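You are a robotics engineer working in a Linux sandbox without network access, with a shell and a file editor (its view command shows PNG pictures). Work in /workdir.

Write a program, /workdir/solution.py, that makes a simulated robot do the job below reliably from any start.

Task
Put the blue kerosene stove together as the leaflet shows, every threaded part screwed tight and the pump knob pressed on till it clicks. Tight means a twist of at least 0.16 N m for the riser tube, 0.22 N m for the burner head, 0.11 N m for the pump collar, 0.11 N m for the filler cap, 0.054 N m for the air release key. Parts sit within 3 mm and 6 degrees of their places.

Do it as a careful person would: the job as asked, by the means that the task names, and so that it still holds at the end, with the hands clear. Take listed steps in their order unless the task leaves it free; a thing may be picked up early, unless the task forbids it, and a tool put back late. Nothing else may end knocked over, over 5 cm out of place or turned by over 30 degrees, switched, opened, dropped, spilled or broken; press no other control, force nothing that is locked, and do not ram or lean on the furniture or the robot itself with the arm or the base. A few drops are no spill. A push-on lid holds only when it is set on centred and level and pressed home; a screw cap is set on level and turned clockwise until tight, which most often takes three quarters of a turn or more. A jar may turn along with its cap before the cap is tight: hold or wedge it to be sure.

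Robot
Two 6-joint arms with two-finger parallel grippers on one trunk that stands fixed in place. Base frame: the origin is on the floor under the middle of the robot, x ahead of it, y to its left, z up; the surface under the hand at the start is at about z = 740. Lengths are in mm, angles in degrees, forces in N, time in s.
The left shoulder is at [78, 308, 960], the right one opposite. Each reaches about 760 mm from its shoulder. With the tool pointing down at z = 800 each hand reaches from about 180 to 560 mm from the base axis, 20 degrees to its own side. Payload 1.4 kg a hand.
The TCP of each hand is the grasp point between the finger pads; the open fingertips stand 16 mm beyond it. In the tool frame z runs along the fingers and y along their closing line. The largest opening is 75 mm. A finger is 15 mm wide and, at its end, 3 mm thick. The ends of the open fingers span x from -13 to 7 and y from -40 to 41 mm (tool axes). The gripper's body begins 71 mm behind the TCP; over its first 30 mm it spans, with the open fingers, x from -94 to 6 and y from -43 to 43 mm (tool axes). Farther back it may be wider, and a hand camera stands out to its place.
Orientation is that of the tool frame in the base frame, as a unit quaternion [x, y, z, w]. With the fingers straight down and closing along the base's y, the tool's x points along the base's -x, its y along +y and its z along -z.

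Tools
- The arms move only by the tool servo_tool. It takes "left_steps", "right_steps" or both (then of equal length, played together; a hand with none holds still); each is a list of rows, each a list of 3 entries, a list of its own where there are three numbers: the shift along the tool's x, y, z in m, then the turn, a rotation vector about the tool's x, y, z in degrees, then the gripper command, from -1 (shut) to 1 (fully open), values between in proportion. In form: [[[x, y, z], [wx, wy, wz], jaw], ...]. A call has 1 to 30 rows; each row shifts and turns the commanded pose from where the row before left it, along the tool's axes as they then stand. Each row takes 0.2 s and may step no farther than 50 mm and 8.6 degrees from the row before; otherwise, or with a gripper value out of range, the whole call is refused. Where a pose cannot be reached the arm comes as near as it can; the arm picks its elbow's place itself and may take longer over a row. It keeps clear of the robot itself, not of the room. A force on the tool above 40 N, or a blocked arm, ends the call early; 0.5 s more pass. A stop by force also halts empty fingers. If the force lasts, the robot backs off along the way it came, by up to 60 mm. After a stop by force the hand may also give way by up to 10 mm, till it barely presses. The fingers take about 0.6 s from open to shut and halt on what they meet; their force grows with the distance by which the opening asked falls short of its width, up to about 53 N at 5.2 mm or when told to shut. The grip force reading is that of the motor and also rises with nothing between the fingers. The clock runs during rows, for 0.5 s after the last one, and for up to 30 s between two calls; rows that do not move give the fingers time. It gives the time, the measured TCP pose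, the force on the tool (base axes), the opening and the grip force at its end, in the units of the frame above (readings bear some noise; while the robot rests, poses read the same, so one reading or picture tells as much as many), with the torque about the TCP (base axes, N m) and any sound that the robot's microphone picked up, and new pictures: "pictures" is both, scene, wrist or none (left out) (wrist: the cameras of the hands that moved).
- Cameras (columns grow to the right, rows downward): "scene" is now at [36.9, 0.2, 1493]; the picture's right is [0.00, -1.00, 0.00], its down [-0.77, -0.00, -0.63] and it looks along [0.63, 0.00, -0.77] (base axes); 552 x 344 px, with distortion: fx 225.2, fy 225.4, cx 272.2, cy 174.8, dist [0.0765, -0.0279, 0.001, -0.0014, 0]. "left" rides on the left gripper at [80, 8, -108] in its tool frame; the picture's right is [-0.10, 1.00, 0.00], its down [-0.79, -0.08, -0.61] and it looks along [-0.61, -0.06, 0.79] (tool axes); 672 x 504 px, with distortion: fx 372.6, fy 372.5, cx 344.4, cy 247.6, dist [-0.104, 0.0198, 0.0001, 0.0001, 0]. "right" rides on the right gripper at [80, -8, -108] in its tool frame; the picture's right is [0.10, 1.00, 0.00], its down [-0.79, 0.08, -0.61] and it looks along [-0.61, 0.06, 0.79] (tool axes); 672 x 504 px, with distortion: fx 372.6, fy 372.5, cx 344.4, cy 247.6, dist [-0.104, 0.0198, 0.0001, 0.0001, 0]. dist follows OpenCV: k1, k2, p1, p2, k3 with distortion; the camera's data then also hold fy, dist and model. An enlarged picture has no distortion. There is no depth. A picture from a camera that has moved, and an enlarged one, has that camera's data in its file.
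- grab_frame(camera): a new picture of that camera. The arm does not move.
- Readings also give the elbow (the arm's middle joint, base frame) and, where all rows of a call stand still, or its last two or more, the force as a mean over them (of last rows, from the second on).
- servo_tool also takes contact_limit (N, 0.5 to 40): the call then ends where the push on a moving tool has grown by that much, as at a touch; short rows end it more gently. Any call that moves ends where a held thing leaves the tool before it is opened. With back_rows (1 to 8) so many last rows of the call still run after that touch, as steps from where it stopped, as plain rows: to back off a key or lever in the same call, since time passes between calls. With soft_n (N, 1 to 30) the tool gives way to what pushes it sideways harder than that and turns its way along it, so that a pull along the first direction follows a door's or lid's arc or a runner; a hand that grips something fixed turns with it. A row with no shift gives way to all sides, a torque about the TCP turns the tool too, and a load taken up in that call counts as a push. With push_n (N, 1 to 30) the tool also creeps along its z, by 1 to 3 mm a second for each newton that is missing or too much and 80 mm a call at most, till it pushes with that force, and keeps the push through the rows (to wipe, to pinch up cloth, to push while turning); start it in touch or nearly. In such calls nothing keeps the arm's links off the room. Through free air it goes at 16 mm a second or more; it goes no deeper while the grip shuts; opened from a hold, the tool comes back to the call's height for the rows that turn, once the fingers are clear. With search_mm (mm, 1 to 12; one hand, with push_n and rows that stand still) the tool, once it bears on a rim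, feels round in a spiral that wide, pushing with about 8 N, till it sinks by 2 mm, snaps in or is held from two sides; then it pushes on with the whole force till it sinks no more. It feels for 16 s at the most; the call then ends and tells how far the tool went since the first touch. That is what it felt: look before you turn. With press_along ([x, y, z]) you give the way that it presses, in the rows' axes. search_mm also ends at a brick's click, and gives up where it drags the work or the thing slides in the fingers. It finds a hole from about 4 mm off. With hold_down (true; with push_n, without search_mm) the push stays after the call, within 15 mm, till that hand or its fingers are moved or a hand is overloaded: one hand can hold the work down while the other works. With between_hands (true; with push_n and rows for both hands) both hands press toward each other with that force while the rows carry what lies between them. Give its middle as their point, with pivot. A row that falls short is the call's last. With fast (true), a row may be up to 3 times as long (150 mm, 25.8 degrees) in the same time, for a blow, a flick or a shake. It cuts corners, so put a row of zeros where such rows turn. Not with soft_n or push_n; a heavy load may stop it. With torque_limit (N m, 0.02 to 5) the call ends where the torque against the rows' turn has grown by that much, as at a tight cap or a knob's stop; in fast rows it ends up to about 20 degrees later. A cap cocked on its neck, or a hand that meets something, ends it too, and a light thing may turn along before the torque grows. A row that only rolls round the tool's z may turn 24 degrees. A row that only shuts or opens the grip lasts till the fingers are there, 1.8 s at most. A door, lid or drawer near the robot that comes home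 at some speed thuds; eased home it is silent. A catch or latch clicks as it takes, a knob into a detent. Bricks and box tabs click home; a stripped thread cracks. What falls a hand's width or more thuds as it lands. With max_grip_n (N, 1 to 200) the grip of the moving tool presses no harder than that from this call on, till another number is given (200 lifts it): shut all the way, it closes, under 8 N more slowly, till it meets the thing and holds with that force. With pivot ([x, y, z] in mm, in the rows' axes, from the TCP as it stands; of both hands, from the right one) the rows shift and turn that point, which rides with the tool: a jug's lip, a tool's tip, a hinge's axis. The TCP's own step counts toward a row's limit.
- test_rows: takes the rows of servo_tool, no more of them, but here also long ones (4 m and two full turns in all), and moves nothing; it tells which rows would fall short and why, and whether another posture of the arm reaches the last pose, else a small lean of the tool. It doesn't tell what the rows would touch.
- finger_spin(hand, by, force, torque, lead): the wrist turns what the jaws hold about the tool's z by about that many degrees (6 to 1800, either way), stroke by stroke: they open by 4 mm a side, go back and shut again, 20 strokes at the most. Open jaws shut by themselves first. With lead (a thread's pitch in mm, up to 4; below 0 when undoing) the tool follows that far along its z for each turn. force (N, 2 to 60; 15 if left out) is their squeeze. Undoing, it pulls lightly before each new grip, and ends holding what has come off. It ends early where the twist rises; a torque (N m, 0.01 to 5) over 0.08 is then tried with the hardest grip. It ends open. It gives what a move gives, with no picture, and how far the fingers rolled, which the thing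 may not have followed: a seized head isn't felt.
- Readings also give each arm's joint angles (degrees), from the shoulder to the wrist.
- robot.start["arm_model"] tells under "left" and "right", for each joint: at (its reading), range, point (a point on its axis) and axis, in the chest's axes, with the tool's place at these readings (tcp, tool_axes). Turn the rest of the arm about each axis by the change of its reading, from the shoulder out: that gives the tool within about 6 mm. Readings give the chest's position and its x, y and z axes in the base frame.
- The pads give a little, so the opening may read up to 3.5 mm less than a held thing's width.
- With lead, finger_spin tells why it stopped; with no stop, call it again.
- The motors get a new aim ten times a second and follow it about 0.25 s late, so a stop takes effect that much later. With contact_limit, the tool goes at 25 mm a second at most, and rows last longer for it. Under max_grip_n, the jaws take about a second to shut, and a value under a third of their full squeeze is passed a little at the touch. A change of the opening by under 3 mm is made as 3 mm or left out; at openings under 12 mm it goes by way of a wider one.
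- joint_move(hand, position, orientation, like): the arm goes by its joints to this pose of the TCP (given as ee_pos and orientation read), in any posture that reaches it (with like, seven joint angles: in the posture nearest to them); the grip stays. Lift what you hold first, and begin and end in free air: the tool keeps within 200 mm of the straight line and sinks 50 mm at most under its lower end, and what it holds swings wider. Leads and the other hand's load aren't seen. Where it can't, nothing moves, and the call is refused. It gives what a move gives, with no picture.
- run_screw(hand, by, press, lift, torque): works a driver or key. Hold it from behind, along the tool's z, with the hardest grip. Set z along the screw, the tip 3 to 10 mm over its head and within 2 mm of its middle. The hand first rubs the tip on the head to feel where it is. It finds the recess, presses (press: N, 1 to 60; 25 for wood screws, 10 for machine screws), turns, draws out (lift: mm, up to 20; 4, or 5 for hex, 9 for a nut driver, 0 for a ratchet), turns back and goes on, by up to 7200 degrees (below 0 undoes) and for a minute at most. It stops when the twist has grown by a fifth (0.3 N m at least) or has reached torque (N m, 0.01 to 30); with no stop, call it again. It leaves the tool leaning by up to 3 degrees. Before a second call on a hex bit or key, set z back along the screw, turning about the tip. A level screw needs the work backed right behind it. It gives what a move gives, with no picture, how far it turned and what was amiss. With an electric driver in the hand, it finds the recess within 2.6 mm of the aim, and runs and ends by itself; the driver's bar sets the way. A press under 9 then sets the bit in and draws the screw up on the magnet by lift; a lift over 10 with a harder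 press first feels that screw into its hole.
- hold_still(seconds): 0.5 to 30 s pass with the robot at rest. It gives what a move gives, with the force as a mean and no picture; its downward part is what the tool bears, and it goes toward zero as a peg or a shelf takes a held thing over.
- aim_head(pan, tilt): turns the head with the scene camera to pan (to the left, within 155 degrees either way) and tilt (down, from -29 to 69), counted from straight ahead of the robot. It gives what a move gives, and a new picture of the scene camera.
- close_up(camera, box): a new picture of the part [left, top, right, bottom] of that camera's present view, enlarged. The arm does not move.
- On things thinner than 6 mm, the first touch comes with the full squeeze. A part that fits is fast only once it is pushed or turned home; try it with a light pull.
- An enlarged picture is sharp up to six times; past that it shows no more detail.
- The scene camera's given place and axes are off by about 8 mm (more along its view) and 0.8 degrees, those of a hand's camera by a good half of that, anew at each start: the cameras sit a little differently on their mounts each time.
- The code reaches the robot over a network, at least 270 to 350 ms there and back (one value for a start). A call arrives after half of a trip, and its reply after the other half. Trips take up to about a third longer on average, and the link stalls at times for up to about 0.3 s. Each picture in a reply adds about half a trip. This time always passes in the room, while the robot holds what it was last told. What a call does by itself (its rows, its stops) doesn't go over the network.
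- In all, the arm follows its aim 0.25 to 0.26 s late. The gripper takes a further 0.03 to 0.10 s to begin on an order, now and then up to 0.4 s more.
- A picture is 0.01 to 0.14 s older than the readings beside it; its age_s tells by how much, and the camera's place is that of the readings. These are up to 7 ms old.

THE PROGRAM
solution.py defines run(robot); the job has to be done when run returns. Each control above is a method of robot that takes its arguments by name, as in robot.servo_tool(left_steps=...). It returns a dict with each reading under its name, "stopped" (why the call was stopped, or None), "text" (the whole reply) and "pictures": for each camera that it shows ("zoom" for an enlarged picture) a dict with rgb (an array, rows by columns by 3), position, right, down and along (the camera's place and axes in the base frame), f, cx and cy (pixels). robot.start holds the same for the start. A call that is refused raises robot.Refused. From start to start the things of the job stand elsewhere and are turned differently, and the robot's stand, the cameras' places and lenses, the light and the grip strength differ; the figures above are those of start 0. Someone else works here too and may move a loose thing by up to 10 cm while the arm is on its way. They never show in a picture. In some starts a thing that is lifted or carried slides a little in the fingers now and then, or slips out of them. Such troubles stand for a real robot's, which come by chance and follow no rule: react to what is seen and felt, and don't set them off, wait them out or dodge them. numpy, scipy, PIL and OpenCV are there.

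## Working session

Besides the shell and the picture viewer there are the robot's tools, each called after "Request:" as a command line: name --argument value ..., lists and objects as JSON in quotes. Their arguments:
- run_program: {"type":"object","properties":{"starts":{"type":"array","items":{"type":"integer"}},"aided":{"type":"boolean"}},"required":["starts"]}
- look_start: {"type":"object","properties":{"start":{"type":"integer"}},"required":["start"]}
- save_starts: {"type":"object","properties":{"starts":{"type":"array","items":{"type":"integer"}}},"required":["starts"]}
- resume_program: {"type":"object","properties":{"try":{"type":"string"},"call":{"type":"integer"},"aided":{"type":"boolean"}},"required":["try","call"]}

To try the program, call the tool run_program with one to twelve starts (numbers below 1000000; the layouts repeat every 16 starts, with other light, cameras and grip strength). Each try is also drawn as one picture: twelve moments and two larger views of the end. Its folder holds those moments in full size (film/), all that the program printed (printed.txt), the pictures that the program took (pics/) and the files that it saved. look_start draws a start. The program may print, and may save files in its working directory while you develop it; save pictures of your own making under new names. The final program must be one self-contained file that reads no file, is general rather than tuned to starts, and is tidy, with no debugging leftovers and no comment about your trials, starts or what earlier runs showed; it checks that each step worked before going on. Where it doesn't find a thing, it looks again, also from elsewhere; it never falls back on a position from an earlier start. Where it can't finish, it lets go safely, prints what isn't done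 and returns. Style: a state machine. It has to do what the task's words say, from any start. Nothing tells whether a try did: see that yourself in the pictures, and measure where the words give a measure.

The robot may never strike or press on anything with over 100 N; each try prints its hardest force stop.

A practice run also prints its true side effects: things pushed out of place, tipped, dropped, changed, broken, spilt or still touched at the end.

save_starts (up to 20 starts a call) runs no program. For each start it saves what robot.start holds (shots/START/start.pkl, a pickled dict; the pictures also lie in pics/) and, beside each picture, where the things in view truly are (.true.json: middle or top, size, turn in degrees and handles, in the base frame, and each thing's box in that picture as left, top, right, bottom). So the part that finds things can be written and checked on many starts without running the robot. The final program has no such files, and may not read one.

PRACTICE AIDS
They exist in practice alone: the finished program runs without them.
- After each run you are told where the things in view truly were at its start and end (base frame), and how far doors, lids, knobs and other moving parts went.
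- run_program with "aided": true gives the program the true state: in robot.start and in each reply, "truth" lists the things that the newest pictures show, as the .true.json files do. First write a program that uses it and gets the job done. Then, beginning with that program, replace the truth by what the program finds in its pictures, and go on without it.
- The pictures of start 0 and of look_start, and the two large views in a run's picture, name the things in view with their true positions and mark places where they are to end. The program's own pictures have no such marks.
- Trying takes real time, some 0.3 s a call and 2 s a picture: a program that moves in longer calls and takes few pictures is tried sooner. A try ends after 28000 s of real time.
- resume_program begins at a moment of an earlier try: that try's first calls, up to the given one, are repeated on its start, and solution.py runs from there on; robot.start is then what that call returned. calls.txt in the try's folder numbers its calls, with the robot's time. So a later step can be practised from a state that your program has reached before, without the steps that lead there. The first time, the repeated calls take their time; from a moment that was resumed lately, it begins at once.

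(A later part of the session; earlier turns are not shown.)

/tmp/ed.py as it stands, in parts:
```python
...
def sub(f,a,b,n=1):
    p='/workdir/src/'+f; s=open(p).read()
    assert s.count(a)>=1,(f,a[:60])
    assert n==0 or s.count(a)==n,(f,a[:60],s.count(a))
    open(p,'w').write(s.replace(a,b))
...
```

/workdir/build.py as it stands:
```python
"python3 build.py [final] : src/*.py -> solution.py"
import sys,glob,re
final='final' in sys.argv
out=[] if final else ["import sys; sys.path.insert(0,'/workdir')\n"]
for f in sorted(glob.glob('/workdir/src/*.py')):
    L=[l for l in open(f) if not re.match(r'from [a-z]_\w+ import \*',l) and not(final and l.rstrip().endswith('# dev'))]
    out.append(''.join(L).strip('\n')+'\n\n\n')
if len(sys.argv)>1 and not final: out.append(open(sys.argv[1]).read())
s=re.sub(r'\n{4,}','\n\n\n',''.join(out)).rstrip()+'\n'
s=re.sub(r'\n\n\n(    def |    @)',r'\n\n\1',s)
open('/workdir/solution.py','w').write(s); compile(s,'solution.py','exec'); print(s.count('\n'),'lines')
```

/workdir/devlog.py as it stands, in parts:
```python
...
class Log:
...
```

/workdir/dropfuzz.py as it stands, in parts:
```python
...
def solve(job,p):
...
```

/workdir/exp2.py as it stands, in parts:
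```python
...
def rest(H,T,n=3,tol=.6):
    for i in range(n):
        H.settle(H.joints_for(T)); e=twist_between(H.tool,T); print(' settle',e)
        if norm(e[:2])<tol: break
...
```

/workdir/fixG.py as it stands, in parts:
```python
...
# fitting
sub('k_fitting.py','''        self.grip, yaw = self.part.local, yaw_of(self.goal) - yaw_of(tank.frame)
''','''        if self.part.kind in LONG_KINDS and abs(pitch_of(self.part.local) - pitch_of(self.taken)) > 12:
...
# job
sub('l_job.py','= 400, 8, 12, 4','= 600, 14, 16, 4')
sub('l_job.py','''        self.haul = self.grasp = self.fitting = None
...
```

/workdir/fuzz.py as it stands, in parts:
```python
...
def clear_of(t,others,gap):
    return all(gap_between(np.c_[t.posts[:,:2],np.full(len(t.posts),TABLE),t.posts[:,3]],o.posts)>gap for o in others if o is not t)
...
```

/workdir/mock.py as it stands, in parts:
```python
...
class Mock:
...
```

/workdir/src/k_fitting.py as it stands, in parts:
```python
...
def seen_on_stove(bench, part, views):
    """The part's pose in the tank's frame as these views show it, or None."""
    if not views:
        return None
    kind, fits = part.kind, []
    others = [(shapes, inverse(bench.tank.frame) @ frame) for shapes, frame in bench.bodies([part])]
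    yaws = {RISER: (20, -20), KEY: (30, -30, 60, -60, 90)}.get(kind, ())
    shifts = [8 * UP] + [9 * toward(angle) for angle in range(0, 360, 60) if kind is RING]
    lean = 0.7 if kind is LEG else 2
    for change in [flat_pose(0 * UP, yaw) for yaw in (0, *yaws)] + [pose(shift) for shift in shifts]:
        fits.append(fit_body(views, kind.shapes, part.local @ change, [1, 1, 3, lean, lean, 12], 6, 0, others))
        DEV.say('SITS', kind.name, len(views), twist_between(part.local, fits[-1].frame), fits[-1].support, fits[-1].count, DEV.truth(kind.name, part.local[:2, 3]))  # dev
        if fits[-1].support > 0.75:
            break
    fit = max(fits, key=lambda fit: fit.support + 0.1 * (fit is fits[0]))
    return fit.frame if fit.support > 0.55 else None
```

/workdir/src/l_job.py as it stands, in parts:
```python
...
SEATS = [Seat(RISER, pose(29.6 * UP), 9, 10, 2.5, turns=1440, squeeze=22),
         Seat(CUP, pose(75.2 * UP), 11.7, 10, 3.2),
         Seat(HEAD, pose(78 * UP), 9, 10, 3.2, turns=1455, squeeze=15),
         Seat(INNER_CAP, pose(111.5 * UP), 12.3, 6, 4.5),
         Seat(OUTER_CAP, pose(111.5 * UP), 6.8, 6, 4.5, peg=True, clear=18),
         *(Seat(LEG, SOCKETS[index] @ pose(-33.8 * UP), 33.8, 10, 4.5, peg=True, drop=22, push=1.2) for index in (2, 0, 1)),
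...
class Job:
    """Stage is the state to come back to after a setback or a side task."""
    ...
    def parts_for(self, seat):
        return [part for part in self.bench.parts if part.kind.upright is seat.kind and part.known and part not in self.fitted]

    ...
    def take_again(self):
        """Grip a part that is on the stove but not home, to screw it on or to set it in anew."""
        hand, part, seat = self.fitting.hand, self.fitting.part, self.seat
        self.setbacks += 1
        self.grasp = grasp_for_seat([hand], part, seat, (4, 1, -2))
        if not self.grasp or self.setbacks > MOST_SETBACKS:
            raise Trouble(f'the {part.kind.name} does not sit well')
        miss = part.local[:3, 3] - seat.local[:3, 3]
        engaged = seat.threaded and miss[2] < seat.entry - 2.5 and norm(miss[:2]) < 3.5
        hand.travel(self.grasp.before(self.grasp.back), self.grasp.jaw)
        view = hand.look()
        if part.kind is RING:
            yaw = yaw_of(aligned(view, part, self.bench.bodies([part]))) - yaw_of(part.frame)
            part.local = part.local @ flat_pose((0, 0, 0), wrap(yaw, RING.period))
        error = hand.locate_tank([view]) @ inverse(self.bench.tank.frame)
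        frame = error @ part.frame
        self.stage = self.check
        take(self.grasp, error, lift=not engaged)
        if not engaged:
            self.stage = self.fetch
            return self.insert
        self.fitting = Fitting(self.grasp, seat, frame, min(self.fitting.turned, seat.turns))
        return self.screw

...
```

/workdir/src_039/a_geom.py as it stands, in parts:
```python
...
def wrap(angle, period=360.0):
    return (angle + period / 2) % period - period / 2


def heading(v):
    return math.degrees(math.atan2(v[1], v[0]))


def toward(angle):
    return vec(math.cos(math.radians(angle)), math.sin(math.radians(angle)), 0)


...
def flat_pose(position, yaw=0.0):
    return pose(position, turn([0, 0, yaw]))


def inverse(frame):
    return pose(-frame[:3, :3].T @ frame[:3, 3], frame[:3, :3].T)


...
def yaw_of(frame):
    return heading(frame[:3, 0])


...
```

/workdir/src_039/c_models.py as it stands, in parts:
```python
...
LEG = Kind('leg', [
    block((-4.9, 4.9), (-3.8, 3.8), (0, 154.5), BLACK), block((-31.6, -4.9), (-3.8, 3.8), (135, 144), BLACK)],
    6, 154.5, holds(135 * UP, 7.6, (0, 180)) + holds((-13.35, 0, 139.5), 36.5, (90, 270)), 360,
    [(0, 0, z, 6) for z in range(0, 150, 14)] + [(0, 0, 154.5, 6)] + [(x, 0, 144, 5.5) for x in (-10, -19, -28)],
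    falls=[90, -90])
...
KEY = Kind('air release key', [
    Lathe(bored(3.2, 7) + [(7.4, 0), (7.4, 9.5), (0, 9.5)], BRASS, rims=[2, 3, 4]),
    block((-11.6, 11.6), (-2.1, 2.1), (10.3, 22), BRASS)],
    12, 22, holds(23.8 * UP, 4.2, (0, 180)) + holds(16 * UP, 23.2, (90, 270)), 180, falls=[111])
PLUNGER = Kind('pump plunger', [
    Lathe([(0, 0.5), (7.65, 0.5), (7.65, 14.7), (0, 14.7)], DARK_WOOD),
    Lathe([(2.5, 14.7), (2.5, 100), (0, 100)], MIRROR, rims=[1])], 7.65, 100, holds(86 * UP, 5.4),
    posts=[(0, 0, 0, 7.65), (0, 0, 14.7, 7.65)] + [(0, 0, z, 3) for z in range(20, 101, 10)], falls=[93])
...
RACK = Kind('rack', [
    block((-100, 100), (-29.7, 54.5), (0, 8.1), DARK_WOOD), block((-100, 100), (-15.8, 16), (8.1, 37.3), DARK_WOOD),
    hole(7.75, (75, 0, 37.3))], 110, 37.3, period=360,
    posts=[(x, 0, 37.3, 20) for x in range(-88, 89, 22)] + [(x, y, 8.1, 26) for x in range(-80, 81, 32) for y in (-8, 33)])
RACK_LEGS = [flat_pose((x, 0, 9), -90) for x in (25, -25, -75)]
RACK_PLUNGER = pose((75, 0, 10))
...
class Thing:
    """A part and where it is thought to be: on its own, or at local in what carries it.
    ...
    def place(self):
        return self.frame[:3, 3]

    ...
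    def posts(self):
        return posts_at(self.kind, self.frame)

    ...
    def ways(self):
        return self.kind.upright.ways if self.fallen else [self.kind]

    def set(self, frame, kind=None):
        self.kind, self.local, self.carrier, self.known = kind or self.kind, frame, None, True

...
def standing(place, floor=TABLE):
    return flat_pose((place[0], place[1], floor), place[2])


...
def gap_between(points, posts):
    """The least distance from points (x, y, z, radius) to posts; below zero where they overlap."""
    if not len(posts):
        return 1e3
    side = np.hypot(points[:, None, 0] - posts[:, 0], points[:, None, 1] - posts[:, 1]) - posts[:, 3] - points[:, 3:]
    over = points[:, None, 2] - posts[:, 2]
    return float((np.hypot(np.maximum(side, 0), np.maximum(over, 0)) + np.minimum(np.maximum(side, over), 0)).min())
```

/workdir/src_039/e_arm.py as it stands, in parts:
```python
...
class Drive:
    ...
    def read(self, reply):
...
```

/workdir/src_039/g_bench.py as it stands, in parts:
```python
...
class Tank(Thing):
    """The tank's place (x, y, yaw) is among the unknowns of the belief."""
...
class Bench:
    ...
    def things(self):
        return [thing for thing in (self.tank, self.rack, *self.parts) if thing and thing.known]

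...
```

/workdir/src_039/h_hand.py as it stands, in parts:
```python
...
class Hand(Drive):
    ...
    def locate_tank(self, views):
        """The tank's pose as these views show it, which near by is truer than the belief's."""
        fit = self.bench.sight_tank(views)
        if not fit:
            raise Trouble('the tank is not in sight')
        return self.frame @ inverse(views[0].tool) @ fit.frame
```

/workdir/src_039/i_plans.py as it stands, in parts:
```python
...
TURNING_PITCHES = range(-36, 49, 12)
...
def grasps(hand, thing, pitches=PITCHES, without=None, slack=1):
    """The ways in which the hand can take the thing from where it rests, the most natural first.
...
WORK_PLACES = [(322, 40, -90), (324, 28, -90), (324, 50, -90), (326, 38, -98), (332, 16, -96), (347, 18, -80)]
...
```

```bash
cd /workdir && python3 - <<'E'
from ed import *
sub('k_fitting.py',"lean = 0.7 if kind is LEG else 2","lean = 0.7 if kind in (LEG, KEY) else 2",1)
sub('l_job.py','''        """Grip a part that is on the stove but not home, to screw it on or to set it in anew."""
''','''        """Grip a part that is on the stove but not home, to screw it on or to set it in anew.

        The key is taken a little anticlockwise, as a tight one yields to the closing fingers only that way.
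        """
''',1)
sub('l_job.py','''        error = hand.locate_tank([view]) @ inverse(self.bench.tank.frame)
        frame = error @ part.frame
''','''        if part.kind is KEY:
            part.local = part.local @ flat_pose((0, 0, 0), 8)
        error = hand.locate_tank([view]) @ inverse(self.bench.tank.frame)
        frame = error @ part.frame
''',1)
E
python3 build.py; sed -n 1,200p dropfuzz.py; cat src/g_bench.py
```

```text
3095 lines
"planning only: can a part that has dropped somewhere on its way be got back?  FIRST LAST"
import sys; A=sys.argv[1:]; sys.argv=sys.argv[:1]
exec(open('/workdir/fuzz.py').read().split('src=open')[0].replace("A=sys.argv[1:]; sys.argv=sys.argv[:1]","pass"))
import l_job
l_job.DEV.say=lambda *a:None
def setup(n):
    m=Mock(n%16); R=np.random.default_rng(n); job=Job(m); b=job.bench
    b.tank=Tank(b.belief,standing(WORK_PLACES[0])); b.rack=Thing(RACK,m.things[1].frame); b.sides=(-600,600)
    b.parts=m.things[6:]+[Thing(LEG,l,b.rack) for l in RACK_LEGS]+[Thing(PLUNGER,RACK_PLUNGER,b.rack)]
    for p in b.loose:
        if not clear_of(p,[b.tank],25) or (p.kind is not RING and not is_handy(job.right,p)):
            p.set(standing([*free_spots(job.fitter_of(p),p)[0][:2],0]))
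    k=int(R.integers(len(SEATS)))
    for seat in SEATS[:k]:
        p=job.parts_for(seat)[0]; p.local,p.carrier=seat.local,b.tank; job.fitted.append(p); job.seats.pop(0)
    p=job.parts_for(job.seat)[0]; src,dst=p.place,(b.tank.frame@job.seat.local)[:3,3]
    for _ in range(500):
        way=p.kind.upright.ways[R.integers(len(p.kind.upright.ways))]
        if p.kind.upright in LONG_KINDS and not way.angle: continue
        at=src+(dst-src)*R.random()**1.5+np.r_[R.normal(0,30,2),0]
        p.set(standing([*at[:2],R.uniform(0,360)]),way)
        if p.posts[:,0].min()<225: continue
        others=[o for o in b.things if o is not p]
        if clear_of(p,others,0): break
        P=apply(inverse(b.tank.frame),p.place)
        if not p.kind.large and norm(P[:2]-DRUM[:2])<52:
            p.set(shifted(p.frame,104*UP))
            if gap_between(p.posts*[1,1,0,1]+[0,0,TABLE+104.5,0],b.posts([p]))>0: break
        elif not p.kind.large:
            p.set(shifted(p.frame,9.4*UP))
            if gap_between(p.posts*[1,1,0,1]+[0,0,TABLE+9.9,0],b.posts([p]))>0 and gap_between(np.r_[p.place[:2],TABLE,0][None],b.tank.posts)<-4: break
    return job,p
def solve(job,p):
    log=[]
    job.pick=lambda g:True; job.look_closely=lambda *a:(None,None); job.use=lambda h:h
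    l_job.put_down=lambda g,f:(g.thing.set(f,g.thing.kind.upright),g.thing.lay(f),log.append(f'put{g.thing.kind.angle}'))
    l_job.stand_up=lambda *a:log.append('stand')
    def rake(h,s):
        d=(s[-1]-s[1])[:3,3]; p.set(standing([*(p.place+d-6*unit(d))[:2],yaw_of(p.frame)]),p.kind); log.append('rake'); p.keep=(p.frame,p.kind)
    l_job.rake=rake
    for _ in range(14):
        try: s=job.fetch()
        except Trouble: return False,log
        if not p.known: p.set(*p.keep)
        p.fallen=False
        if s==job.insert: return True,log
    return False,log
if __name__=='__main__' and A:
  for n in (range(int(A[0]),int(A[1])+1) if len(A)==2 else map(int,A)):
    t=time.process_time(); job,p=setup(n); job.parts_for=lambda s:[p]
    info=f'{n} {p.kind.name} way {p.kind.angle} at {p.place.round()} yaw {yaw_of(p.frame):.0f} gap {gap_between(p.posts*[1,1,0,1]+[0,0,p.place[2]+.5,0],job.bench.posts([p])):.0f}'
    ok,log=solve(job,p); print('OK ' if ok else 'BAD',info,log,round(time.process_time()-t),flush=True)
from f_belief import *


# ---------------------------------------------------------------------------
# The things on the table
# ---------------------------------------------------------------------------

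FIRM_KINDS = (RISER, CUP, HEAD, FILLER_CAP, COLLAR)
HEAD_AIMS = ((0, 56), (-25, 50), (25, 50), (0, 66), (0, 42))
TRUNK = np.array([(0, y, 1500, 148) for y in (-50, 0, 50)], float)
TILES = [vec(x, y, TABLE + 20) for y in (-290, 340) for x in (380, 650)]


class Trouble(Exception):
    """A step did not work out."""


def zoomed(robot, camera, lens, at, magnify):
    half = vec(lens.width, lens.height) / magnify / 2
    middle = np.clip(lens.project(at), half, vec(lens.width, lens.height) - half)
    box = [int(round(edge)) for edge in np.r_[middle - half, middle + half]]
    return View(robot.close_up(camera=camera, box=box)['pictures']['zoom'], lens.table_tone)


def table_sides(view):
    """How far the table's top reaches to the right and to the left, by its colour."""
    across = np.arange(-640, 641, 8)
    points = [[(x, y, TABLE) for x in range(380, 760, 12)] for y in across]
    bare = sample(view.likeness[WOOD], view.project(points)).mean(1) > 0.25
    return max(across[~bare & (across < -450)], default=-640), min(across[~bare & (across > 450)], default=640)


class Tank(Thing):
    """The tank's place (x, y, yaw) is among the unknowns of the belief."""

    def __init__(self, belief, frame):
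        super().__init__(TANK, frame)
        self.belief = belief
        self.loosen(15, 4, frame)

    def loosen(self, shift, turning, frame=None):
        frame = self.frame if frame is None else frame
        self.unknowns = self.belief.add([*frame[:2, 3], yaw_of(frame)], [shift, shift, turning])

    @property
    def frame(self):
        return standing(self.belief.values[self.unknowns])


class Bench:
    """The things on the table, as far as they are known."""

    def __init__(self, robot):
        self.robot, self.belief = robot, Belief()
        self.tank = self.rack = None
        self.parts = [Thing(kind, np.eye(4), known=False) for kind in LOOSE_KINDS]
        self.scene_error, self.sides = np.zeros(3), None

    @property
    def things(self):
        return [thing for thing in (self.tank, self.rack, *self.parts) if thing and thing.known]

    @property
    def loose(self):
        return [part for part in self.parts if part.known and part.carrier is None]

    @property
    def missing(self):
        return [part for part in self.parts if not part.known]

    def load_of(self, carrier):
        return [part for part in self.parts if part.carrier is carrier]

    def posts(self, without=()):
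        return np.vstack([TRUNK] + [thing.posts for thing in self.things if thing not in without])

    def bodies(self, without=()):
        return [(thing.kind.shapes, thing.frame) for thing in self.things if thing not in without]

    def overview(self, aim):
        view = View(self.robot.aim_head(pan=aim[0], tilt=aim[1])['pictures']['scene'])
        view.frame = shifted(view.told, -self.scene_error)
        DEV.view(view, self)  # dev
        return view

    def tile(self, wide, middle, across=720):
        magnify = wide.width * norm(middle - wide.eye) / (wide.focal[0] * across)
        view = zoomed(self.robot, 'scene', wide, middle, min(magnify, 6))
        view.frame = shifted(view.told, -self.scene_error)
        DEV.view(view, self)  # dev
        return view

    def find_tank(self, wide):
        for match in Search(wide, []).candidates([TANK])[:1]:
            view = self.tile(wide, match.middle, 520)
            fit = fit_body([view], TANK.shapes, match.frame, [10, 10, 0.1, 0.01, 0.01, 4], 18, TABLE)
            if match.quality > 0.3 and fit.support > 0.45:
                self.tank = Tank(self.belief, fit.frame)
        return bool(self.tank)

    def find_rack(self, views):
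        """Look for the rack with what stands in it."""
        rack, load = self.rack, self.load_of(self.rack) if self.rack else []
        kind = loaded_rack([part.local for part in load if part.kind is LEG] if rack else RACK_LEGS)
        searches = [Search(view, view.gripper + self.bodies([rack, *load, *self.loose])) for view in views]
        matches = ranked(match for search in searches for match in search.candidates([kind], rack and rack.place, 220))
        if not matches or matches[0].quality < GOOD_MATCH:
            return False
        if not rack:
            self.rack = Thing(RACK, matches[0].frame)
            self.parts += [Thing(LEG, local, self.rack) for local in RACK_LEGS] + [Thing(PLUNGER, RACK_PLUNGER, self.rack)]
        self.rack.set(matches[0].frame)
        return True

    def survey(self, aim, parts):
        """Search the whole table for these parts with the head's camera, and for the tank and the rack if need be."""
        wide = self.overview(aim)
        self.sides = self.sides or table_sides(wide)
        if self.tank or self.find_tank(wide):
            views = [self.tile(wide, middle) for middle in TILES]
            if not self.rack:
                self.find_rack(views)
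            self.discover(views, parts)

    def discover(self, views, parts):
        """Search views from one place for these parts, wherever they may be."""
        searches = [Search(view, view.gripper + self.bodies(self.loose), any(part.fallen for part in parts)) for view in views]
        self.adopt([(part, distinct(match for search in searches for match in search.candidates(part.ways)))
                    for part in parts], views[0].eye)

    def adopt(self, offers, eye):
        """Give the parts the best of the matches on offer; returns those that have got one."""
        others = [(part.middle, part.kind.radius) for part in self.loose if part not in dict(offers)]
        chosen = share_out(offers, eye, others)[1]
        DEV.say('adopt', [(p.kind.name[-6:], m[0].kind.angle if m else 0, round(float(m[0].quality), 2) if m else 0, round(norm(chosen[p].place - p.place)) if p in chosen else None) for p, m in offers])  # dev
        for part, match in chosen.items():
            part.set(match.frame, match.kind)
        return list(chosen)

    def realign(self, before):
        """Carry the head camera's findings along with the tank, which it had seen at before."""
        error = before[:3, 3] - self.tank.place
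        self.scene_error += error
        for thing in (self.rack, *self.loose):
            thing.set(shifted(thing.frame, -error))

    def refresh(self, view, wanted=None):
        """Bring the places of the loose parts in a hand's view up to date; returns those that it shows."""
        on_tank = bool(wanted) and (wanted.fallen or wanted.place[2] > TABLE + 1)
        search, offers = Search(view, view.gripper + self.bodies(self.loose), on_tank), []
        for part in self.loose:
            shows = search.shows(part) and norm(part.place - view.eye) < 480
            if shows or part is wanted:
                matches = [search.closest(part.kind, part.place, 22, yaw_of(part.frame))]
                if matches[0].quality < 0.75:
                    matches += [Match(match.kind, match.frame, match.quality - 0.05)
                                for match in search.candidates(part.ways, part.place)]
                offers.append((part, distinct(matches)))
        return self.adopt(offers, view.eye)

    def tell_apart(self, view, part):
        """The filler cap and the pump collar look alike from afar; swap the two if this is the other one."""
        twin = next((other for other in self.load_of(None) if {other.kind, part.kind} == {FILLER_CAP, COLLAR}), None)
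        if twin:
            search = Search(view, view.gripper + self.bodies(self.loose), part.place[2] > TABLE + 1)
            collar, cap = (search.closest(kind, part.place, 8).quality for kind in (COLLAR, FILLER_CAP))
            DEV.say('twins', part.kind.name, collar, cap)  # dev
            if max(collar, cap) > GOOD_MATCH and (collar < cap - 0.2 if part.kind is COLLAR else collar > cap - 0.03):
                part.kind, twin.kind = twin.kind, part.kind

    def recognise(self, view, part):
        """Tell from close by in which way a part that has fallen rests."""
        search, others = Search(view, view.gripper + self.bodies(self.loose), True), self.bodies([part])
        matches = [search.closest(way, part.place, 0.6 * way.reach) for way in part.ways]
        if part.kind.upright is PLUNGER:
            matches[-1].set(aligned(view, matches[-1], others))
        else:
            matches += [search.closest(match.kind, match.place, 6, yaw_of(match.frame) + 180)
                        for match in matches if match.kind.period == 360]
        fits = {match: fit_body([view], match.kind.shapes, match.frame, [3, 3, 1, 2, 2, 5], 3, TABLE, others)
                for match in matches if match.quality > ranked(matches)[0].quality - 0.25}
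        best = max(fits, key=lambda match: match.quality + 0.0012 * fits[match].evidence + 0.01 * (not match.kind.angle))
        DEV.say('recognise', part.kind.name, best.kind.angle, [(m.kind.angle, round(yaw_of(m.frame)), m.quality, f.clarity, round(f.evidence)) for m, f in fits.items()], DEV.truth(part.kind.name, apply(inverse(self.tank.frame), part.place)[:2]))  # dev
        part.set(standing([*best.place[:2], yaw_of(fits[best].frame)], part.place[2]), best.kind)

    def sight(self, thing, views, shift=4.0, turning=5.0, least=0.5):
        """Fit a thing that stands still in views from one place, and learn from it about the arm."""
        view, middle, floor = views[0], pose(thing.kind.middle), thing.place[2]
        frozen, camera = view.frame, view.place
        load = [part for part in self.load_of(thing) if part.kind in ((LEG,) if thing is self.rack else FIRM_KINDS)]
        shapes = thing.kind.shapes + [Moved(shape, part.local) for part in load for shape in part.kind.shapes]
        unknowns = thing.unknowns if thing is self.tank else self.belief.add(
            [*thing.place[:2], yaw_of(thing.frame)], [50, 50, 20 if thing.kind.period else 0.01])

        def predict(values):
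            return frozen @ inverse(camera(values)) @ standing(values[unknowns], floor) @ middle
        index = np.r_[view.unknowns, unknowns]
        guess = predict(self.belief.values)
        if thing is self.tank:
            doubt = self.belief.doubt(predict, index)
            reach = max(2.5 * math.sqrt(np.trace(doubt[:3, :3])), 5)
        else:
            doubt = self.belief.doubt(predict, view.unknowns)
            doubt += np.diag(vec(shift, shift, 0, 0, 0, turning * bool(thing.kind.period)) ** 2)
            reach = 1.5 * shift
        others = self.bodies([thing, *load])
        fit = fit_body(views, shapes, guess @ inverse(middle), 4 * doubt, reach, TABLE, others, guess[:3, 3])
        if fit.support < 0.8 and thing in (self.tank, self.rack):
            bolder = fit_body(views, shapes, guess @ inverse(middle), 36 * doubt, 3 * reach, TABLE, others, guess[:3, 3])
            fit = bolder if bolder.support > fit.support + 0.1 else fit
        DEV.say('sight', thing.kind.name, round(reach, 1), twist_between(guess, fit.frame @ middle), round(fit.support, 2), fit.count)  # dev
        if fit.support > least:
            self.belief.observe(predict, index, fit.frame @ middle, fit.information)
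            if thing is not self.tank:
                thing.set(standing(self.belief.values[unknowns], floor))
            return fit

    def sight_tank(self, views):
        """Fit the tank, searching the first view for it if it is not where it was."""
        fit = self.sight(self.tank, views)
        if not fit:
            matches = Search(views[0], views[0].gripper).candidates([TANK], self.tank.place, 300)
            if matches and matches[0].quality > 0.45:
                self.tank.loosen(10, 4, matches[0].frame)
                fit = self.sight(self.tank, views)
        return fit
```

```bash
cd /workdir && cat > rackfuzz2.py <<'E'
"planning only: a long part that has toppled off the rack, foot first"
import sys; B=sys.argv[1:]; sys.argv=sys.argv[:1]
exec(open('/workdir/dropfuzz.py').read().split("if __name__")[0])
def setup2(n):
    m=Mock(n%16); R=np.random.default_rng(n); job=Job(m); b=job.bench
    b.tank=Tank(b.belief,standing(WORK_PLACES[0])); b.rack=Thing(RACK,m.things[1].frame); b.sides=(-600,600)
    b.parts=m.things[6:]+[Thing(LEG,l,b.rack) for l in RACK_LEGS]+[Thing(PLUNGER,RACK_PLUNGER,b.rack)]
    k=int(R.choice([5,6,7,7,11]))
    for seat in SEATS[:k]:
        p=job.parts_for(seat)[0]; p.local,p.carrier=seat.local,b.tank; job.fitted.append(p); job.seats.pop(0)
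    p=job.parts_for(job.seat)[0]; src=p.place
    for _ in range(500):
        way=p.kind.upright.ways[R.integers(1,len(p.kind.upright.ways))]; a=R.uniform(0,360)
        foot=src+toward(a)*R.uniform(-10,45)+np.r_[R.normal(0,6,2),0]
        at=foot+toward(a)*p.kind.upright.height/2
        p.set(standing([*at[:2],a-heading(way.rest[:3,2])]),way)
        if p.posts[:,0].min()<225: continue
        if clear_of(p,[o for o in b.things if o not in (p,b.rack)],0): break
    return job,p,wrap(a-yaw_of(b.rack.frame))
if __name__=='__main__':
  for n in (range(int(B[0]),int(B[1])+1) if len(B)==2 else map(int,B)):
    t=time.process_time(); job,p,a=setup2(n); job.parts_for=lambda s:[p]
    info=f'{n} {p.kind.name} way {p.kind.angle} at {p.place.round()} rel {a:.0f} gap {gap_between(p.posts*[1,1,0,1]+[0,0,p.place[2]+.5,0],job.bench.posts([p])):.0f} grasps {[len(grasps(h,p,TURNING_PITCHES)) for h in job.hands]}'
    ok,log=solve(job,p); print('OK ' if ok else 'BAD',info,log,round(time.process_time()-t),flush=True)
E
(OMP_NUM_THREADS=1 timeout 250 python3 rackfuzz2.py 0 29 > rf0.txt 2>&1 & OMP_NUM_THREADS=1 timeout 250 python3 rackfuzz2.py 30 59 > rf1.txt 2>&1; wait); cat rf0.txt rf1.txt | cut -c1-130 | sort | awk '{print}'
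```

```text
BAD 0 pump plunger way 93 at [408. 296. 740.] rel 177 gap -26 grasps [0, 0] [] 4
BAD 26 pump plunger way 93 at [422. 323. 740.] rel 161 gap -15 grasps [0, 0] [] 4
BAD 3 pump plunger way 93 at [440. 353. 740.] rel -159 gap -13 grasps [0, 0] [] 4
BAD 5 leg way 90 at [517. 290. 740.] rel 21 gap -17 grasps [0, 0] [] 5
BAD 53 leg way 90 at [458. 282. 740.] rel -11 gap -17 grasps [0, 0] [] 6
BAD 58 leg way 90 at [425. 357. 740.] rel 34 gap -18 grasps [0, 0] [] 4
OK  1 leg way 90 at [475. 354. 740.] rel 72 gap -15 grasps [5, 0] ['put90', 'stand'] 3
OK  10 leg way 90 at [335. 309. 740.] rel -35 gap -8 grasps [28, 3] ['stand'] 2
OK  11 leg way 90 at [305. 305. 740.] rel -118 gap -8 grasps [7, 0] ['stand'] 1
OK  12 leg way 90 at [464. 401. 740.] rel 51 gap -16 grasps [6, 0] ['put90', 'stand'] 4
OK  13 pump plunger way 93 at [402. 201. 740.] rel 50 gap -8 grasps [10, 0] ['put93', 'stand'] 7
OK  14 leg way 90 at [337. 349. 740.] rel -166 gap -20 grasps [2, 0] ['put90', 'stand'] 5
OK  15 pump plunger way 93 at [477. 131. 740.] rel 23 gap -20 grasps [5, 0] ['put93', 'stand'] 4
OK  16 leg way 90 at [327. 446. 740.] rel -125 gap -24 grasps [27, 0] ['stand'] 2
OK  17 leg way 90 at [316. 415. 740.] rel -116 gap -8 grasps [34, 0] ['stand'] 1
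OK  18 pump plunger way 93 at [416. 240. 740.] rel 1 gap -18 grasps [4, 0] ['put93', 'stand'] 7
OK  19 leg way 90 at [524. 314. 740.] rel 37 gap -12 grasps [15, 0] ['stand'] 2
OK  2 pump plunger way 93 at [394. 373. 740.] rel -150 gap -5 grasps [20, 0] ['stand'] 4
OK  20 pump plunger way 93 at [365. 240. 740.] rel -91 gap -20 grasps [5, 0] ['stand'] 2
OK  21 leg way 90 at [407. 257. 740.] rel -52 gap -12 grasps [17, 3] ['stand'] 1
OK  22 leg way 90 at [339. 433. 740.] rel 145 gap -21 grasps [16, 0] ['stand'] 1
OK  23 leg way 90 at [322. 305. 740.] rel -110 gap -11 grasps [9, 0] ['put90', 'stand'] 3
OK  24 leg way 90 at [338. 431. 740.] rel -109 gap -8 grasps [29, 0] ['stand'] 2
OK  25 leg way 90 at [497. 419. 740.] rel 86 gap -17 grasps [5, 0] ['put90', 'stand'] 3
OK  27 leg way 90 at [484. 303. 740.] rel 66 gap -16 grasps [3, 0] ['put90', 'stand'] 3
OK  28 leg way 90 at [466. 347. 740.] rel 29 gap -12 grasps [3, 0] ['put90', 'stand'] 3
OK  29 pump plunger way 93 at [280. 258. 740.] rel -76 gap -8 grasps [6, 0] ['put93', 'stand'] 7
OK  30 leg way 90 at [297. 292. 740.] rel -120 gap -18 grasps [3, 0] ['stand'] 1
OK  31 leg way 90 at [545. 380. 740.] rel 113 gap -8 grasps [6, 0] ['put90', 'stand'] 2
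OK  32 pump plunger way 93 at [362. 226. 740.] rel -74 gap -19 grasps [10, 0] ['stand'] 2
OK  33 pump plunger way 93 at [330. 175. 740.] rel -65 gap 2 grasps [3, 0] ['put93', 'stand'] 6
OK  34 leg way 90 at [504. 276. 740.] rel 57 gap -21 grasps [5, 0] ['put90', 'stand'] 3
OK  35 leg way 90 at [348. 356. 740.] rel -79 gap 1 grasps [16, 0] ['stand'] 1
OK  36 leg way 90 at [336. 400. 740.] rel -114 gap -1 grasps [32, 0] ['stand'] 2
OK  37 leg way 90 at [447. 218. 740.] rel -32 gap -22 grasps [6, 0] ['stand'] 2
OK  38 leg way 90 at [376. 232. 740.] rel 14 gap -23 grasps [5, 0] ['stand'] 1
OK  39 pump plunger way 93 at [337. 184. 740.] rel -65 gap -21 grasps [4, 0] ['put93', 'stand'] 6
OK  4 leg way 90 at [325. 354. 740.] rel -73 gap -4 grasps [20, 0] ['stand'] 1
OK  40 leg way 90 at [343. 435. 740.] rel -84 gap -13 grasps [24, 0] ['stand'] 1
OK  41 leg way 90 at [323. 404. 740.] rel -90 gap -5 grasps [20, 0] ['put90', 'stand'] 2
OK  42 leg way 90 at [317. 412. 740.] rel -150 gap -8 grasps [17, 0] ['stand'] 2
OK  43 leg way 90 at [422. 401. 740.] rel 78 gap -21 grasps [8, 0] ['put90', 'stand'] 3
OK  44 leg way 90 at [389. 512. 740.] rel 163 gap -14 grasps [19, 0] ['stand'] 1
OK  45 pump plunger way 93 at [369. 172. 740.] rel 23 gap 0 grasps [1, 0] ['put93', 'stand'] 7
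OK  46 leg way 90 at [434. 393. 740.] rel 114 gap -17 grasps [9, 0] ['put90', 'stand'] 3
OK  47 leg way 90 at [375. 267. 740.] rel -115 gap -13 grasps [4, 0] ['stand'] 1
OK  48 leg way 90 at [334. 253. 740.] rel -66 gap -12 grasps [15, 0] ['stand'] 2
OK  49 leg way 90 at [328. 224. 740.] rel -56 gap -8 grasps [17, 0] ['stand'] 2
OK  50 leg way 90 at [508. 354. 740.] rel 43 gap -22 grasps [6, 0] ['put90', 'stand'] 4
OK  51 leg way 90 at [515. 254. 740.] rel 46 gap -8 grasps [11, 0] ['put90', 'stand'] 4
OK  52 pump plunger way 93 at [346. 198. 740.] rel -50 gap -12 grasps [5, 2] ['stand'] 2
OK  54 leg way 90 at [305. 242. 740.] rel -47 gap -18 grasps [13, 3] ['stand'] 2
OK  55 pump plunger way 93 at [433. 158. 740.] rel 54 gap -14 grasps [3, 0] ['put93', 'stand'] 6
OK  56 leg way 90 at [344. 324. 740.] rel -37 gap -11 grasps [15, 0] ['stand'] 2
OK  57 leg way 90 at [335. 343. 740.] rel -105 gap -8 grasps [13, 0] ['put90', 'stand'] 3
OK  59 leg way 90 at [495. 400. 740.] rel 64 gap -8 grasps [12, 0] ['put90', 'stand'] 3
OK  6 leg way 90 at [290. 292. 740.] rel -42 gap -20 grasps [17, 0] ['stand'] 2
OK  7 pump plunger way 93 at [449. 150. 740.] rel 64 gap -8 grasps [8, 0] ['put93', 'stand'] 5
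OK  8 leg way 90 at [358. 467. 740.] rel -97 gap -19 grasps [32, 0] ['stand'] 1
OK  9 leg way 90 at [412. 524. 740.] rel -171 gap -10 grasps [30, 0] ['put90', 'stand'] 4
```

```bash
cd /workdir && python3 build.py final && python3 unused.py; grep -n "DEV\|# dev\|open(\|truth" solution.py; rm -rf src_041 && cp -r src src_041 && cp solution.py final_041.py && md5sum solution.py; (OMP_NUM_THREADS=1 timeout 400 python3 mock.py 4 > m4.txt 2>&1 & OMP_NUM_THREADS=1 timeout 400 python3 mock.py 11 > m11.txt 2>&1; wait); tail -n 4 m4.txt m11.txt; diff final_039.py final_041.py
```

```text
3035 lines
local unused edges eye
long 0 129 40
316b4015023794b69a1592ace94deb5d  solution.py
==> m4.txt <==
The stove is put together.
4 sim 1164 pics 116 cpu 91 MB 874

==> m11.txt <==
Setback: the pump collar does not go in
Setback: the pump collar does not go in
Not done: pump collar, pump knob
11 sim 3754 pics 230 cpu 183 MB 872
2190,2192c2190,2192
< # Twists at the wrist (N m), the joint's friction included: the most that a free part takes, what ends the long strokes,
< # what proves a part tight if it lasts, and what proves it at once.
< FREE_TWIST, STROKE_TWIST, STEP_TWIST, SURE_TWIST = 0.19, 0.3, 0.4, 0.72
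---
> # Twists at the wrist (N m), the joint's friction included: what ends the long strokes, what proves a part tight
> # if it lasts, and what proves it at once.
> STROKE_TWIST, STEP_TWIST, SURE_TWIST = 0.3, 0.4, 0.72
2219c2219
<         self.turned, self.reached = turned, 0.0
---
>         self.turned, self.reached, self.gripped = turned, 0.0, self.width
2496,2498c2496
<         if self.forced_apart and self.part.kind is KEY:
<             raise Trouble(f'the fingers sit askew on the {self.name}')
<         start, self.reached = self.reached, min(self.sweep[1], self.reached + most)
---
>         self.gripped, start, self.reached = hand.width, self.reached, min(self.sweep[1], self.reached + most)
2526,2527c2524,2525
<     def screw(self):
<         """Turn the part down its thread, in long strokes till it is nearly home and then in short ones.
---
>     def wing_resists(self, height, left):
>         """Turn the key on; True once it is so tight that its wing forces the fingers apart.
2529c2527
<         The key's wing forces the fingers apart once it is tight; they must not slide past its corners.
---
>         Near the end the strokes are short, so that the fingers do not slide past the wing's corners.
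2530a2529,2537
>         going, width = self.stroke(height, 62 if left > 70 else 24), self.hand.width
>         if going and left < 200 and width > max(self.gripped, self.width) + 1.5:
>             return True
>         if self.forced_apart and (left >= 200 or width > self.width + 6):
>             raise Trouble(f'the fingers sit askew on the {self.name}')
>         return False
> 
>     def screw(self):
>         """Turn the part down its thread, in long strokes till it is nearly home and then in short ones."""
2540c2547
<                 self.secure = self.stroke(top - sunk(), 62) and self.forced_apart and self.twist > FREE_TWIST and left < 200
---
>                 self.secure = self.wing_resists(top - sunk(), left)
2578c2585
<     lean = 0.7 if kind is LEG else 2
---
>     lean = 0.7 if kind in (LEG, KEY) else 2
2919c2926,2929
<         """Grip a part that is on the stove but not home, to screw it on or to set it in anew."""
---
>         """Grip a part that is on the stove but not home, to screw it on or to set it in anew.
> 
>         The key is taken a little anticlockwise, as a tight one yields to the closing fingers only that way.
>         """
2931a2942,2943
>         if part.kind is KEY:
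>             part.local = part.local @ flat_pose((0, 0, 0), 8)
2939c2951
<         self.fitting = Fitting(self.grasp, seat, frame, self.fitting.turned)
---
>         self.fitting = Fitting(self.grasp, seat, frame, min(self.fitting.turned, seat.turns))
```

```bash
cd /workdir && cat m11.txt | sort | uniq -c; sed -n 1,104p mock.py | cut -c1-230; cat > xp7.py <<'E'
import devlog
devlog.Log.limit=1500
E
python3 build.py xp7.py; OMP_NUM_THREADS=1 timeout 400 python3 mock.py 11 2>&1 | tail -2 | cut -c1-200; awk '/===== pump collar/{k=1} k' runs/mock_start11/dev.txt | grep -v " land \|wrist\|sight\|adopt" | head -70 | cut -c1-150
```

```text
      1 11 sim 3754 pics 230 cpu 183 MB 872
      1 Not done: pump collar, pump knob
     15 Setback: the pump collar does not go in
"kinematic stand-in for the robot with drawn pictures, to catch slips of the pen before a real run"
import sys,os,pickle,json,glob,runpy,time; sys.path[:0]=['/workdir','/workdir/src']
from l_job import *
class Refused(Exception): pass
COL=np.array([(40,45,55),(110,84,60),(45,75,125),(125,98,42),(130,128,120),(150,150,150),(40,38,36),(170,50,42),(50,50,48),(12,12,12),(70,50,40)],np.float32)
SLIPS=eval(os.environ.get('SLIPS','[]'))
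class Mock:
    Refused=Refused
    def __init__(s,n):
        s.start=pickle.load(open(f'/workdir/shots/{n%16}/start.pkl','rb')); s.t=0; s.pics=0; tr={}
        for f in glob.glob(f'/workdir/shots/{n%16}/pics/*.true.json'): tr.update({t['name']:t for t in json.load(open(f))['things']})
        t=tr['stove tank']; s.tank=Thing(TANK,standing([*(vec(*t['centre'])-68.3*toward(t['yaw']))[:2],t['yaw']]))
        t=tr['stove leg rack']; rk=flat_pose(vec(*t['centre'][:2],740)-12.4*toward(t['yaw']+90),t['yaw'])
        s.things=[s.tank,Thing(RACK,rk),Thing(PLUNGER,rk@RACK_PLUNGER)]+[Thing(LEG,rk@l) for l in RACK_LEGS]
        for k in LOOSE_KINDS:
            t=tr.get(k.name,dict(centre=(450,-420),yaw=0)); s.things.append(Thing(k,flat_pose((*t['centre'][:2],740),t['yaw'])))
        s.r={k:v for k,v in s.start.items() if k!='pictures'}; s.T={h:read_pose(s.start,h) for h in SIDES}
        s.mount={h:inverse(s.T[h])@View(s.start['pictures'][h]).told for h in SIDES}; s.held={h:None for h in SIDES}; s.head=(0,50.7); s.spin=0; s.dropped=None; s.was={h:75 for h in SIDES}
    def step(s,h,jaw):
        T=s.T[h]; w=37.5*(jaw+1)
        if s.held[h] and s.held[h][0] is not s.tank:
            t=s.held[h][0]; key=next((k for k in SLIPS if k[0] in t.kind.name),None)
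            if key and t.place[2]>t.z0+key[1]:
                SLIPS.remove(key); s.held[h]=None; print('MOCK slip',key,file=sys.stderr)
                if key[2]=='rack': t.set(t.f0)
                else:
                    way=next(k for k in t.kind.ways if k.angle==key[2]); t.set(standing([*(t.middle[:2]+key[3]),key[4]]),way)
                s.dropped=h
        if s.held[h] and w>s.held[h][2]:
            t=s.held[h][0]; s.held[h]=None; on=False
            for seat in SEATS:
                F=s.tank.frame@seat.local
                if seat.kind is t.kind and norm(F[:3,3]-t.place)<14: t.set(flat_pose(F[:3,3],yaw_of(t.frame))); on=True
            if t is s.tank: t.set(standing([*t.place[:2],yaw_of(t.frame)]))
            elif not on: t.lay(t.frame)
        if w>1: s.dropped=None
        if not s.held[h] and w<1 and s.dropped!=h:
            P=apply(T,(0,0,8)); c=[(norm(apply(t.frame,f[:3,3])-P)+(0 if abs((t.frame@f)[:3,1]@T[:3,1])>.95 else 50),t,wd) for t in s.things for f,wd in t.kind.holds]
            c+=[(norm(apply(s.tank.frame,p)-P),s.tank,w_) for p,w_ in ((SOCKETS[1][:3,3]-12*UP,17.5),(BARREL-7*UP,23))]
            d,t,wd=min(c,key=lambda x:x[0])
            if d<(30 if t is s.tank else 9) and s.was[h]>1:
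                if t is not s.tank: t.f0=t.frame; t.set(t.frame@t.kind.rest,t.kind.upright); t.z0=t.place[2]
                s.held[h]=(t,inverse(T)@t.frame,wd)
            else:
                tip=apply(T,(0,0,15))
                for t in s.things[2:]:
                    if tip[2]<t.place[2]+t.kind.height and norm((tip-t.place)[:2])<t.kind.radius+3: t.set(shifted(t.frame,unit((t.place-tip)*(1,1,0))*(t.kind.radius+3-norm((tip-t.place)[:2]))))
        s.was[h]=w
        if s.held[h]:
            t,g,w=s.held[h]
            if s.grip<5: s.held[h]=(t,inverse(T)@t.frame,w)
            elif t is not s.tank or h=='left': t.set(T@g)
            w-=1.5
        s.r[h+'_grip_width']=w
    def servo_tool(s,fast=False,**k):
        n=0; s.r.pop('heard',None); s.grip=k.get('max_grip_n',getattr(s,'grip',200)); s.cam=getattr(s,'cam',False)
        for h,sg in SIDES.items():
            if len(k.get(h+'_steps',[]))>30: raise Refused('long')
            for sh,w,j in k.get(h+'_steps',[]):
                m=3 if fast else 1
                if norm(sh)>.05*m or norm(w)>8.6*m or abs(j)>1: raise Refused(str((sh,w,j)))
                s.C=getattr(s,'C',dict(s.T)); s.C[h]=s.C[h]@pose(np.array(sh)*1000,turn(w)); n=len(k[h+'_steps'])
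                B=vec(59.9,300*sg-.1,960.1); q=joints_for(B,s.T[h],True); o=joints_for(B,s.C[h],True)-vec(0,0,-.5,.3,0,0)
                if s.held[h] and s.held[h][0] is s.tank: q=o
                else: q=np.clip(q,o-USUAL_FRICTION,o+USUAL_FRICTION)
                t=s.held[h] and s.held[h][0]
                if t and t is not s.tank and j==-1:
                    seat=min((x for x in SEATS if x.kind is t.kind),key=lambda x:norm((s.tank.frame@x.local)[:3,3]-t.place)); F=s.tank.frame@seat.local
                    if norm((F[:3,3]-t.place)[:2])<15:
                        foot=apply(tool_at(B,q),s.held[h][1][:3,3]); floor=F[2,3]+(seat.turns/360 if seat.threaded else 0)
                        if t.kind is KNOB and foot[2]<floor-20: s.r['heard']='click'
                        if foot[2]<floor: q=joints_for(B,shifted(tool_at(B,q),(floor-foot[2])*UP),True)
                        d=(F[:3,3]-foot)*(1,1,0)
                        if foot[2]<F[2,3]+(37 if t.kind is COLLAR else seat.entry)-1 and norm(d)>2.5: q=joints_for(B,shifted(tool_at(B,q),d-2.5*unit(d)),True)
                        t.spin=getattr(t,'spin',0)+max(q[5]-joints_for(B,s.T[h],True)[5],0)
                        if t.spin>(700 if t.kind is RISER else seat.turns) and seat.threaded: q[5]=min(q[5],max(joints_for(B,s.T[h],True)[5],o[5]-(3.5 if s.grip<100 else 6))); s.cam=t.kind is KEY
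                s.T[h]=tool_at(B,q); s.r[h+'_wrist_torque']=list(-s.T[h][:3,2]*(o-q)[5]*.16); s.step(h,j)
                if s.cam and j==-1: s.r[h+'_grip_width']=9
                if j>-1: s.cam=False
            q=joints_for(vec(59.9,300*sg-.1,960.1),s.T[h],True)*[-sg,1,1,1,sg,-sg]+[0,0,0,0,90,0]
            s.r[h+'_joint angles']=list(np.insert(q,2,0)); s.r[h+'_ee_pos']=list(s.T[h][:3,3]); s.r[h+'_orientation']=list(Rotation.from_matrix(s.T[h][:3,:3]).as_quat())
        s.t+=.85+.2*n; assert s.t<4500; s.r['time_s']=round(s.t,1); s.r["left_wrist_force"]=s.r["right_wrist_force"]=[0,0,0]; s.r["stopped"]=None; s.r['text']=''; return dict(s.r)
    def finger_spin(s,**k): return s.servo_tool()
    def test_rows(s,**k): return {"text":"","pictures":{}}
    def joint_move(s,hand,position,orientation,like=None):
        s.C=getattr(s,'C',dict(s.T)); s.C[hand]=s.T[hand]=pose(position,Rotation.from_quat(orientation).as_matrix()); return s.servo_tool()
    def picture(s,camera,box=None):
        s.t+=.5; s.pics+=1; p=dict(s.start['pictures'][camera])
        F=s.T[camera]@s.mount[camera] if camera in SIDES else pose(p['position'],turn([0,0,s.head[0]])@turn([0,s.head[1],0])@np.array([[0,0,1],[-1,0,0],[0,-1,0]]))
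        p.update(position=F[:3,3],right=F[:3,0],down=F[:3,1],along=F[:3,2]); H,W=p['rgb'].shape[:2]
        if box:
            m=W/(box[2]-box[0]); p.update(f=p['f']*m,fy=p['f']*m,cx=(p['cx']-box[0])*m,cy=(p['cy']-box[1])*m,dist=[0]*5)
        v=View(p,0); rays=v.rays(np.stack(np.meshgrid(np.arange(W),np.arange(H)),-1))
        d,m=cast([(t.kind.shapes,t.frame) for t in s.things]+([(gripper_shapes(s.r[camera+'_grip_width']),s.T[camera])] if camera in SIDES else []),v.eye,rays,TABLE)
        P=(rays*np.minimum(d,3000)[:,None]).reshape(H,W,3); n=unit(np.cross(np.gradient(P,axis=0),np.gradient(P,axis=1)))
        p['rgb']=np.clip(COL[m].reshape(H,W,3)*(0.8+0.3*n@unit(vec(-.3,.4,1)))[...,None],0,255).astype(np.uint8); return p
    def aim_head(s,pan,tilt): s.head=pan,tilt; return dict(s.r,pictures={'scene':s.picture('scene')})
    def grab_frame(s,camera): return {'pictures':{camera:s.picture(camera)}}
    def close_up(s,camera,box): return {'pictures':{'zoom':s.picture(camera,box)}}
for n in map(int,sys.argv[1:]):
    d=f'/workdir/runs/mock_start{n}'; os.system(f'rm -rf {d}'); os.makedirs(d); os.chdir(d); m=Mock(n); t=time.process_time()
    runpy.run_path('/workdir/solution.py')['run'](m); sys.stdout=sys.__stdout__; print(n,'sim',round(m.t),'pics',m.pics,'cpu',round(time.process_time()-t),'MB',__import__('resource').getrusage(0).ru_maxrss//1000)
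3099 lines
                                                       ^^^^^^^^^^^
devlog.Cut
1013s c534 p100 ===== pump collar 137MB
1021s c537 p101 before right pump collar 0 4.7 [-.41 .46 .00 .00 .00 .00]
1025s c539 p101 place_at ([.37 -.84 -.14])
1027s c540 p101 shut 30.5 [.37 -.84 -.14] -
1029s c541 p101 STATE insert
1029s c541 p101 tip 6 0 [-.83 -.56 .00] [33.5 16.7 107.4 50.0 .07 4.4] (-120 90)
1032s c544 p103 in hand [-.04 -.88 -.20 .47 .33 .02] 1.0 .81 190
1032s c544 p103 measured [4.4 3.1 66.8] 7.1 30.5 -
1032s c544 p103 try 0
1044s c551 p103  landed [-3.2 -2.2 29.9] 4.7 30.5 -
1046s c552 p103  upright [.62 .63 20.1] .19 30.5 -
1047s c553 p103  lower 23 0 [-.69 -.29 22.9] .14 30.5 -
1047s c555 p105 in hand [-.03 -.90 -.23 .51 .20 .03] 1.0 .73 142
1047s c555 p105 measured [-.01 .41 23.0] .04 30.5 -
1047s c555 p105 try 0
1059s c562 p105  landed [-3.2 -2.1 4.5] 4.8 30.5 -
1061s c563 p105  upright [-2.2 -1.4 3.1] .05 30.5 -
1064s c564 p105  wobbled [-2.7 -2.4 3.1] .81 30.5 -
1064s c564 p105 try 1
1075s c571 p105  landed [-3.5 -1.4 4.7] 4.8 30.5 -
1077s c572 p105  upright [-2.1 -1.1 3.1] .11 30.5 -
1080s c573 p105  wobbled [-2.6 -2.5 3.1] .78 30.5 -
1080s c573 p105 try 2
1092s c580 p105  landed [-2.8 -2.5 4.9] 4.8 30.5 -
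1094s c581 p105  upright [-1.9 -1.4 3.1] .04 30.5 -
1097s c582 p105  wobbled [-2.4 -2.6 3.1] .77 30.5 -
1100s c586 p107 in hand [-.09 -.89 -.18 .56 .30 .03] 1.0 .79 170
1100s c586 p107 measured [.04 -.24 28.9] 5.9 30.5 -
1100s c586 p107 try 3
1112s c593 p107  landed [-3.0 -2.0 4.8] 4.8 30.5 -
1114s c594 p107  upright [-1.5 -1.0 3.0] .14 30.5 -
1117s c595 p107  wobbled [-1.9 -2.7 3.0] .69 30.5 -
1117s c595 p107 try 4
1129s c602 p107  landed [-3.4 -1.2 5.8] 5.0 30.5 -
1130s c603 p107   shove 1.0 3.8 -.42 -2.2 -
1132s c604 p107   shove 2.0 4.8 -.93 -2.9 -
1135s c605 p107  settled [-.48 -.26 3.0] 5.7 30.5 -
1137s c606 p107  upright [.57 .79 3.0] .18 30.5 -
1140s c607 p107  wobbled [-.10 -1.3 3.0] .73 30.5 -
1140s c607 p107 try 5
1152s c614 p107  landed [-2.4 -2.7 6.0] 5.0 30.5 -
1153s c615 p107   shove 1.0 4.4 -.40 -1.7 -
1155s c616 p107   shove 2.0 4.4 .09 -3.0 -
1157s c617 p107  settled [-.61 -.78 3.0] 5.5 30.5 -
1160s c618 p107  upright [.55 -.02 3.0] .07 30.5 -
1163s c619 p107  wobbled [-.24 -2.1 3.0] .75 30.5 -
1163s c619 p107 try 6
1176s c627 p107  landed [-3.0 -2.1 4.4] 4.9 30.5 -
1178s c628 p107  upright [-1.7 -1.3 3.0] .06 30.5 -
1182s c629 p107  wobbled [-2.1 -2.8 3.0] .76 30.5 -
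1185s c630 p107 SETBACK Trouble('the pump collar does not go in')
1185s c630 p107 STATE recover
1191s c633 p107 lowered [-6.2 -2.0 -3.1]
1194s c635 p107 put pump collar 0 [434.0 -182.0 740.0] -
1196s c636 p107 STATE resume
1196s c636 p107 STATE examine
1198s c639 p109 recognise pump collar 0 ((0 0 .99 .81 77) (180 0 .88 .45 16)) -
1198s c639 p109 STATE resume
1198s c639 p109 STATE fetch
1198s c639 p109 ===== pump collar 143MB
1202s c641 p110 before right pump collar 0 .87 [-.02 -.15 .00 .00 .00 .00]
1206s c643 p110 place_at ([.88 -1.1 -.14])
1207s c644 p110 shut 30.5 [.88 -1.1 -.14] -
1209s c645 p110 STATE insert
1209s c645 p110 tip 6 0 [-.83 -.56 .00] [33.5 16.7 107.4 50.0 .06 4.4] (-120 90)
1212s c648 p112 in hand [.01 -1.4 2.8 .60 .36 .06] 1.0 .81 194
1212s c648 p112 measured [7.0 4.4 63.8] 7.6 30.5 -
1212s c648 p112 try 0
1224s c655 p112  landed [-3.2 -2.2 29.7] 4.7 30.5 -
1226s c656 p112  upright [.56 .55 19.9] .21 30.5 -
```

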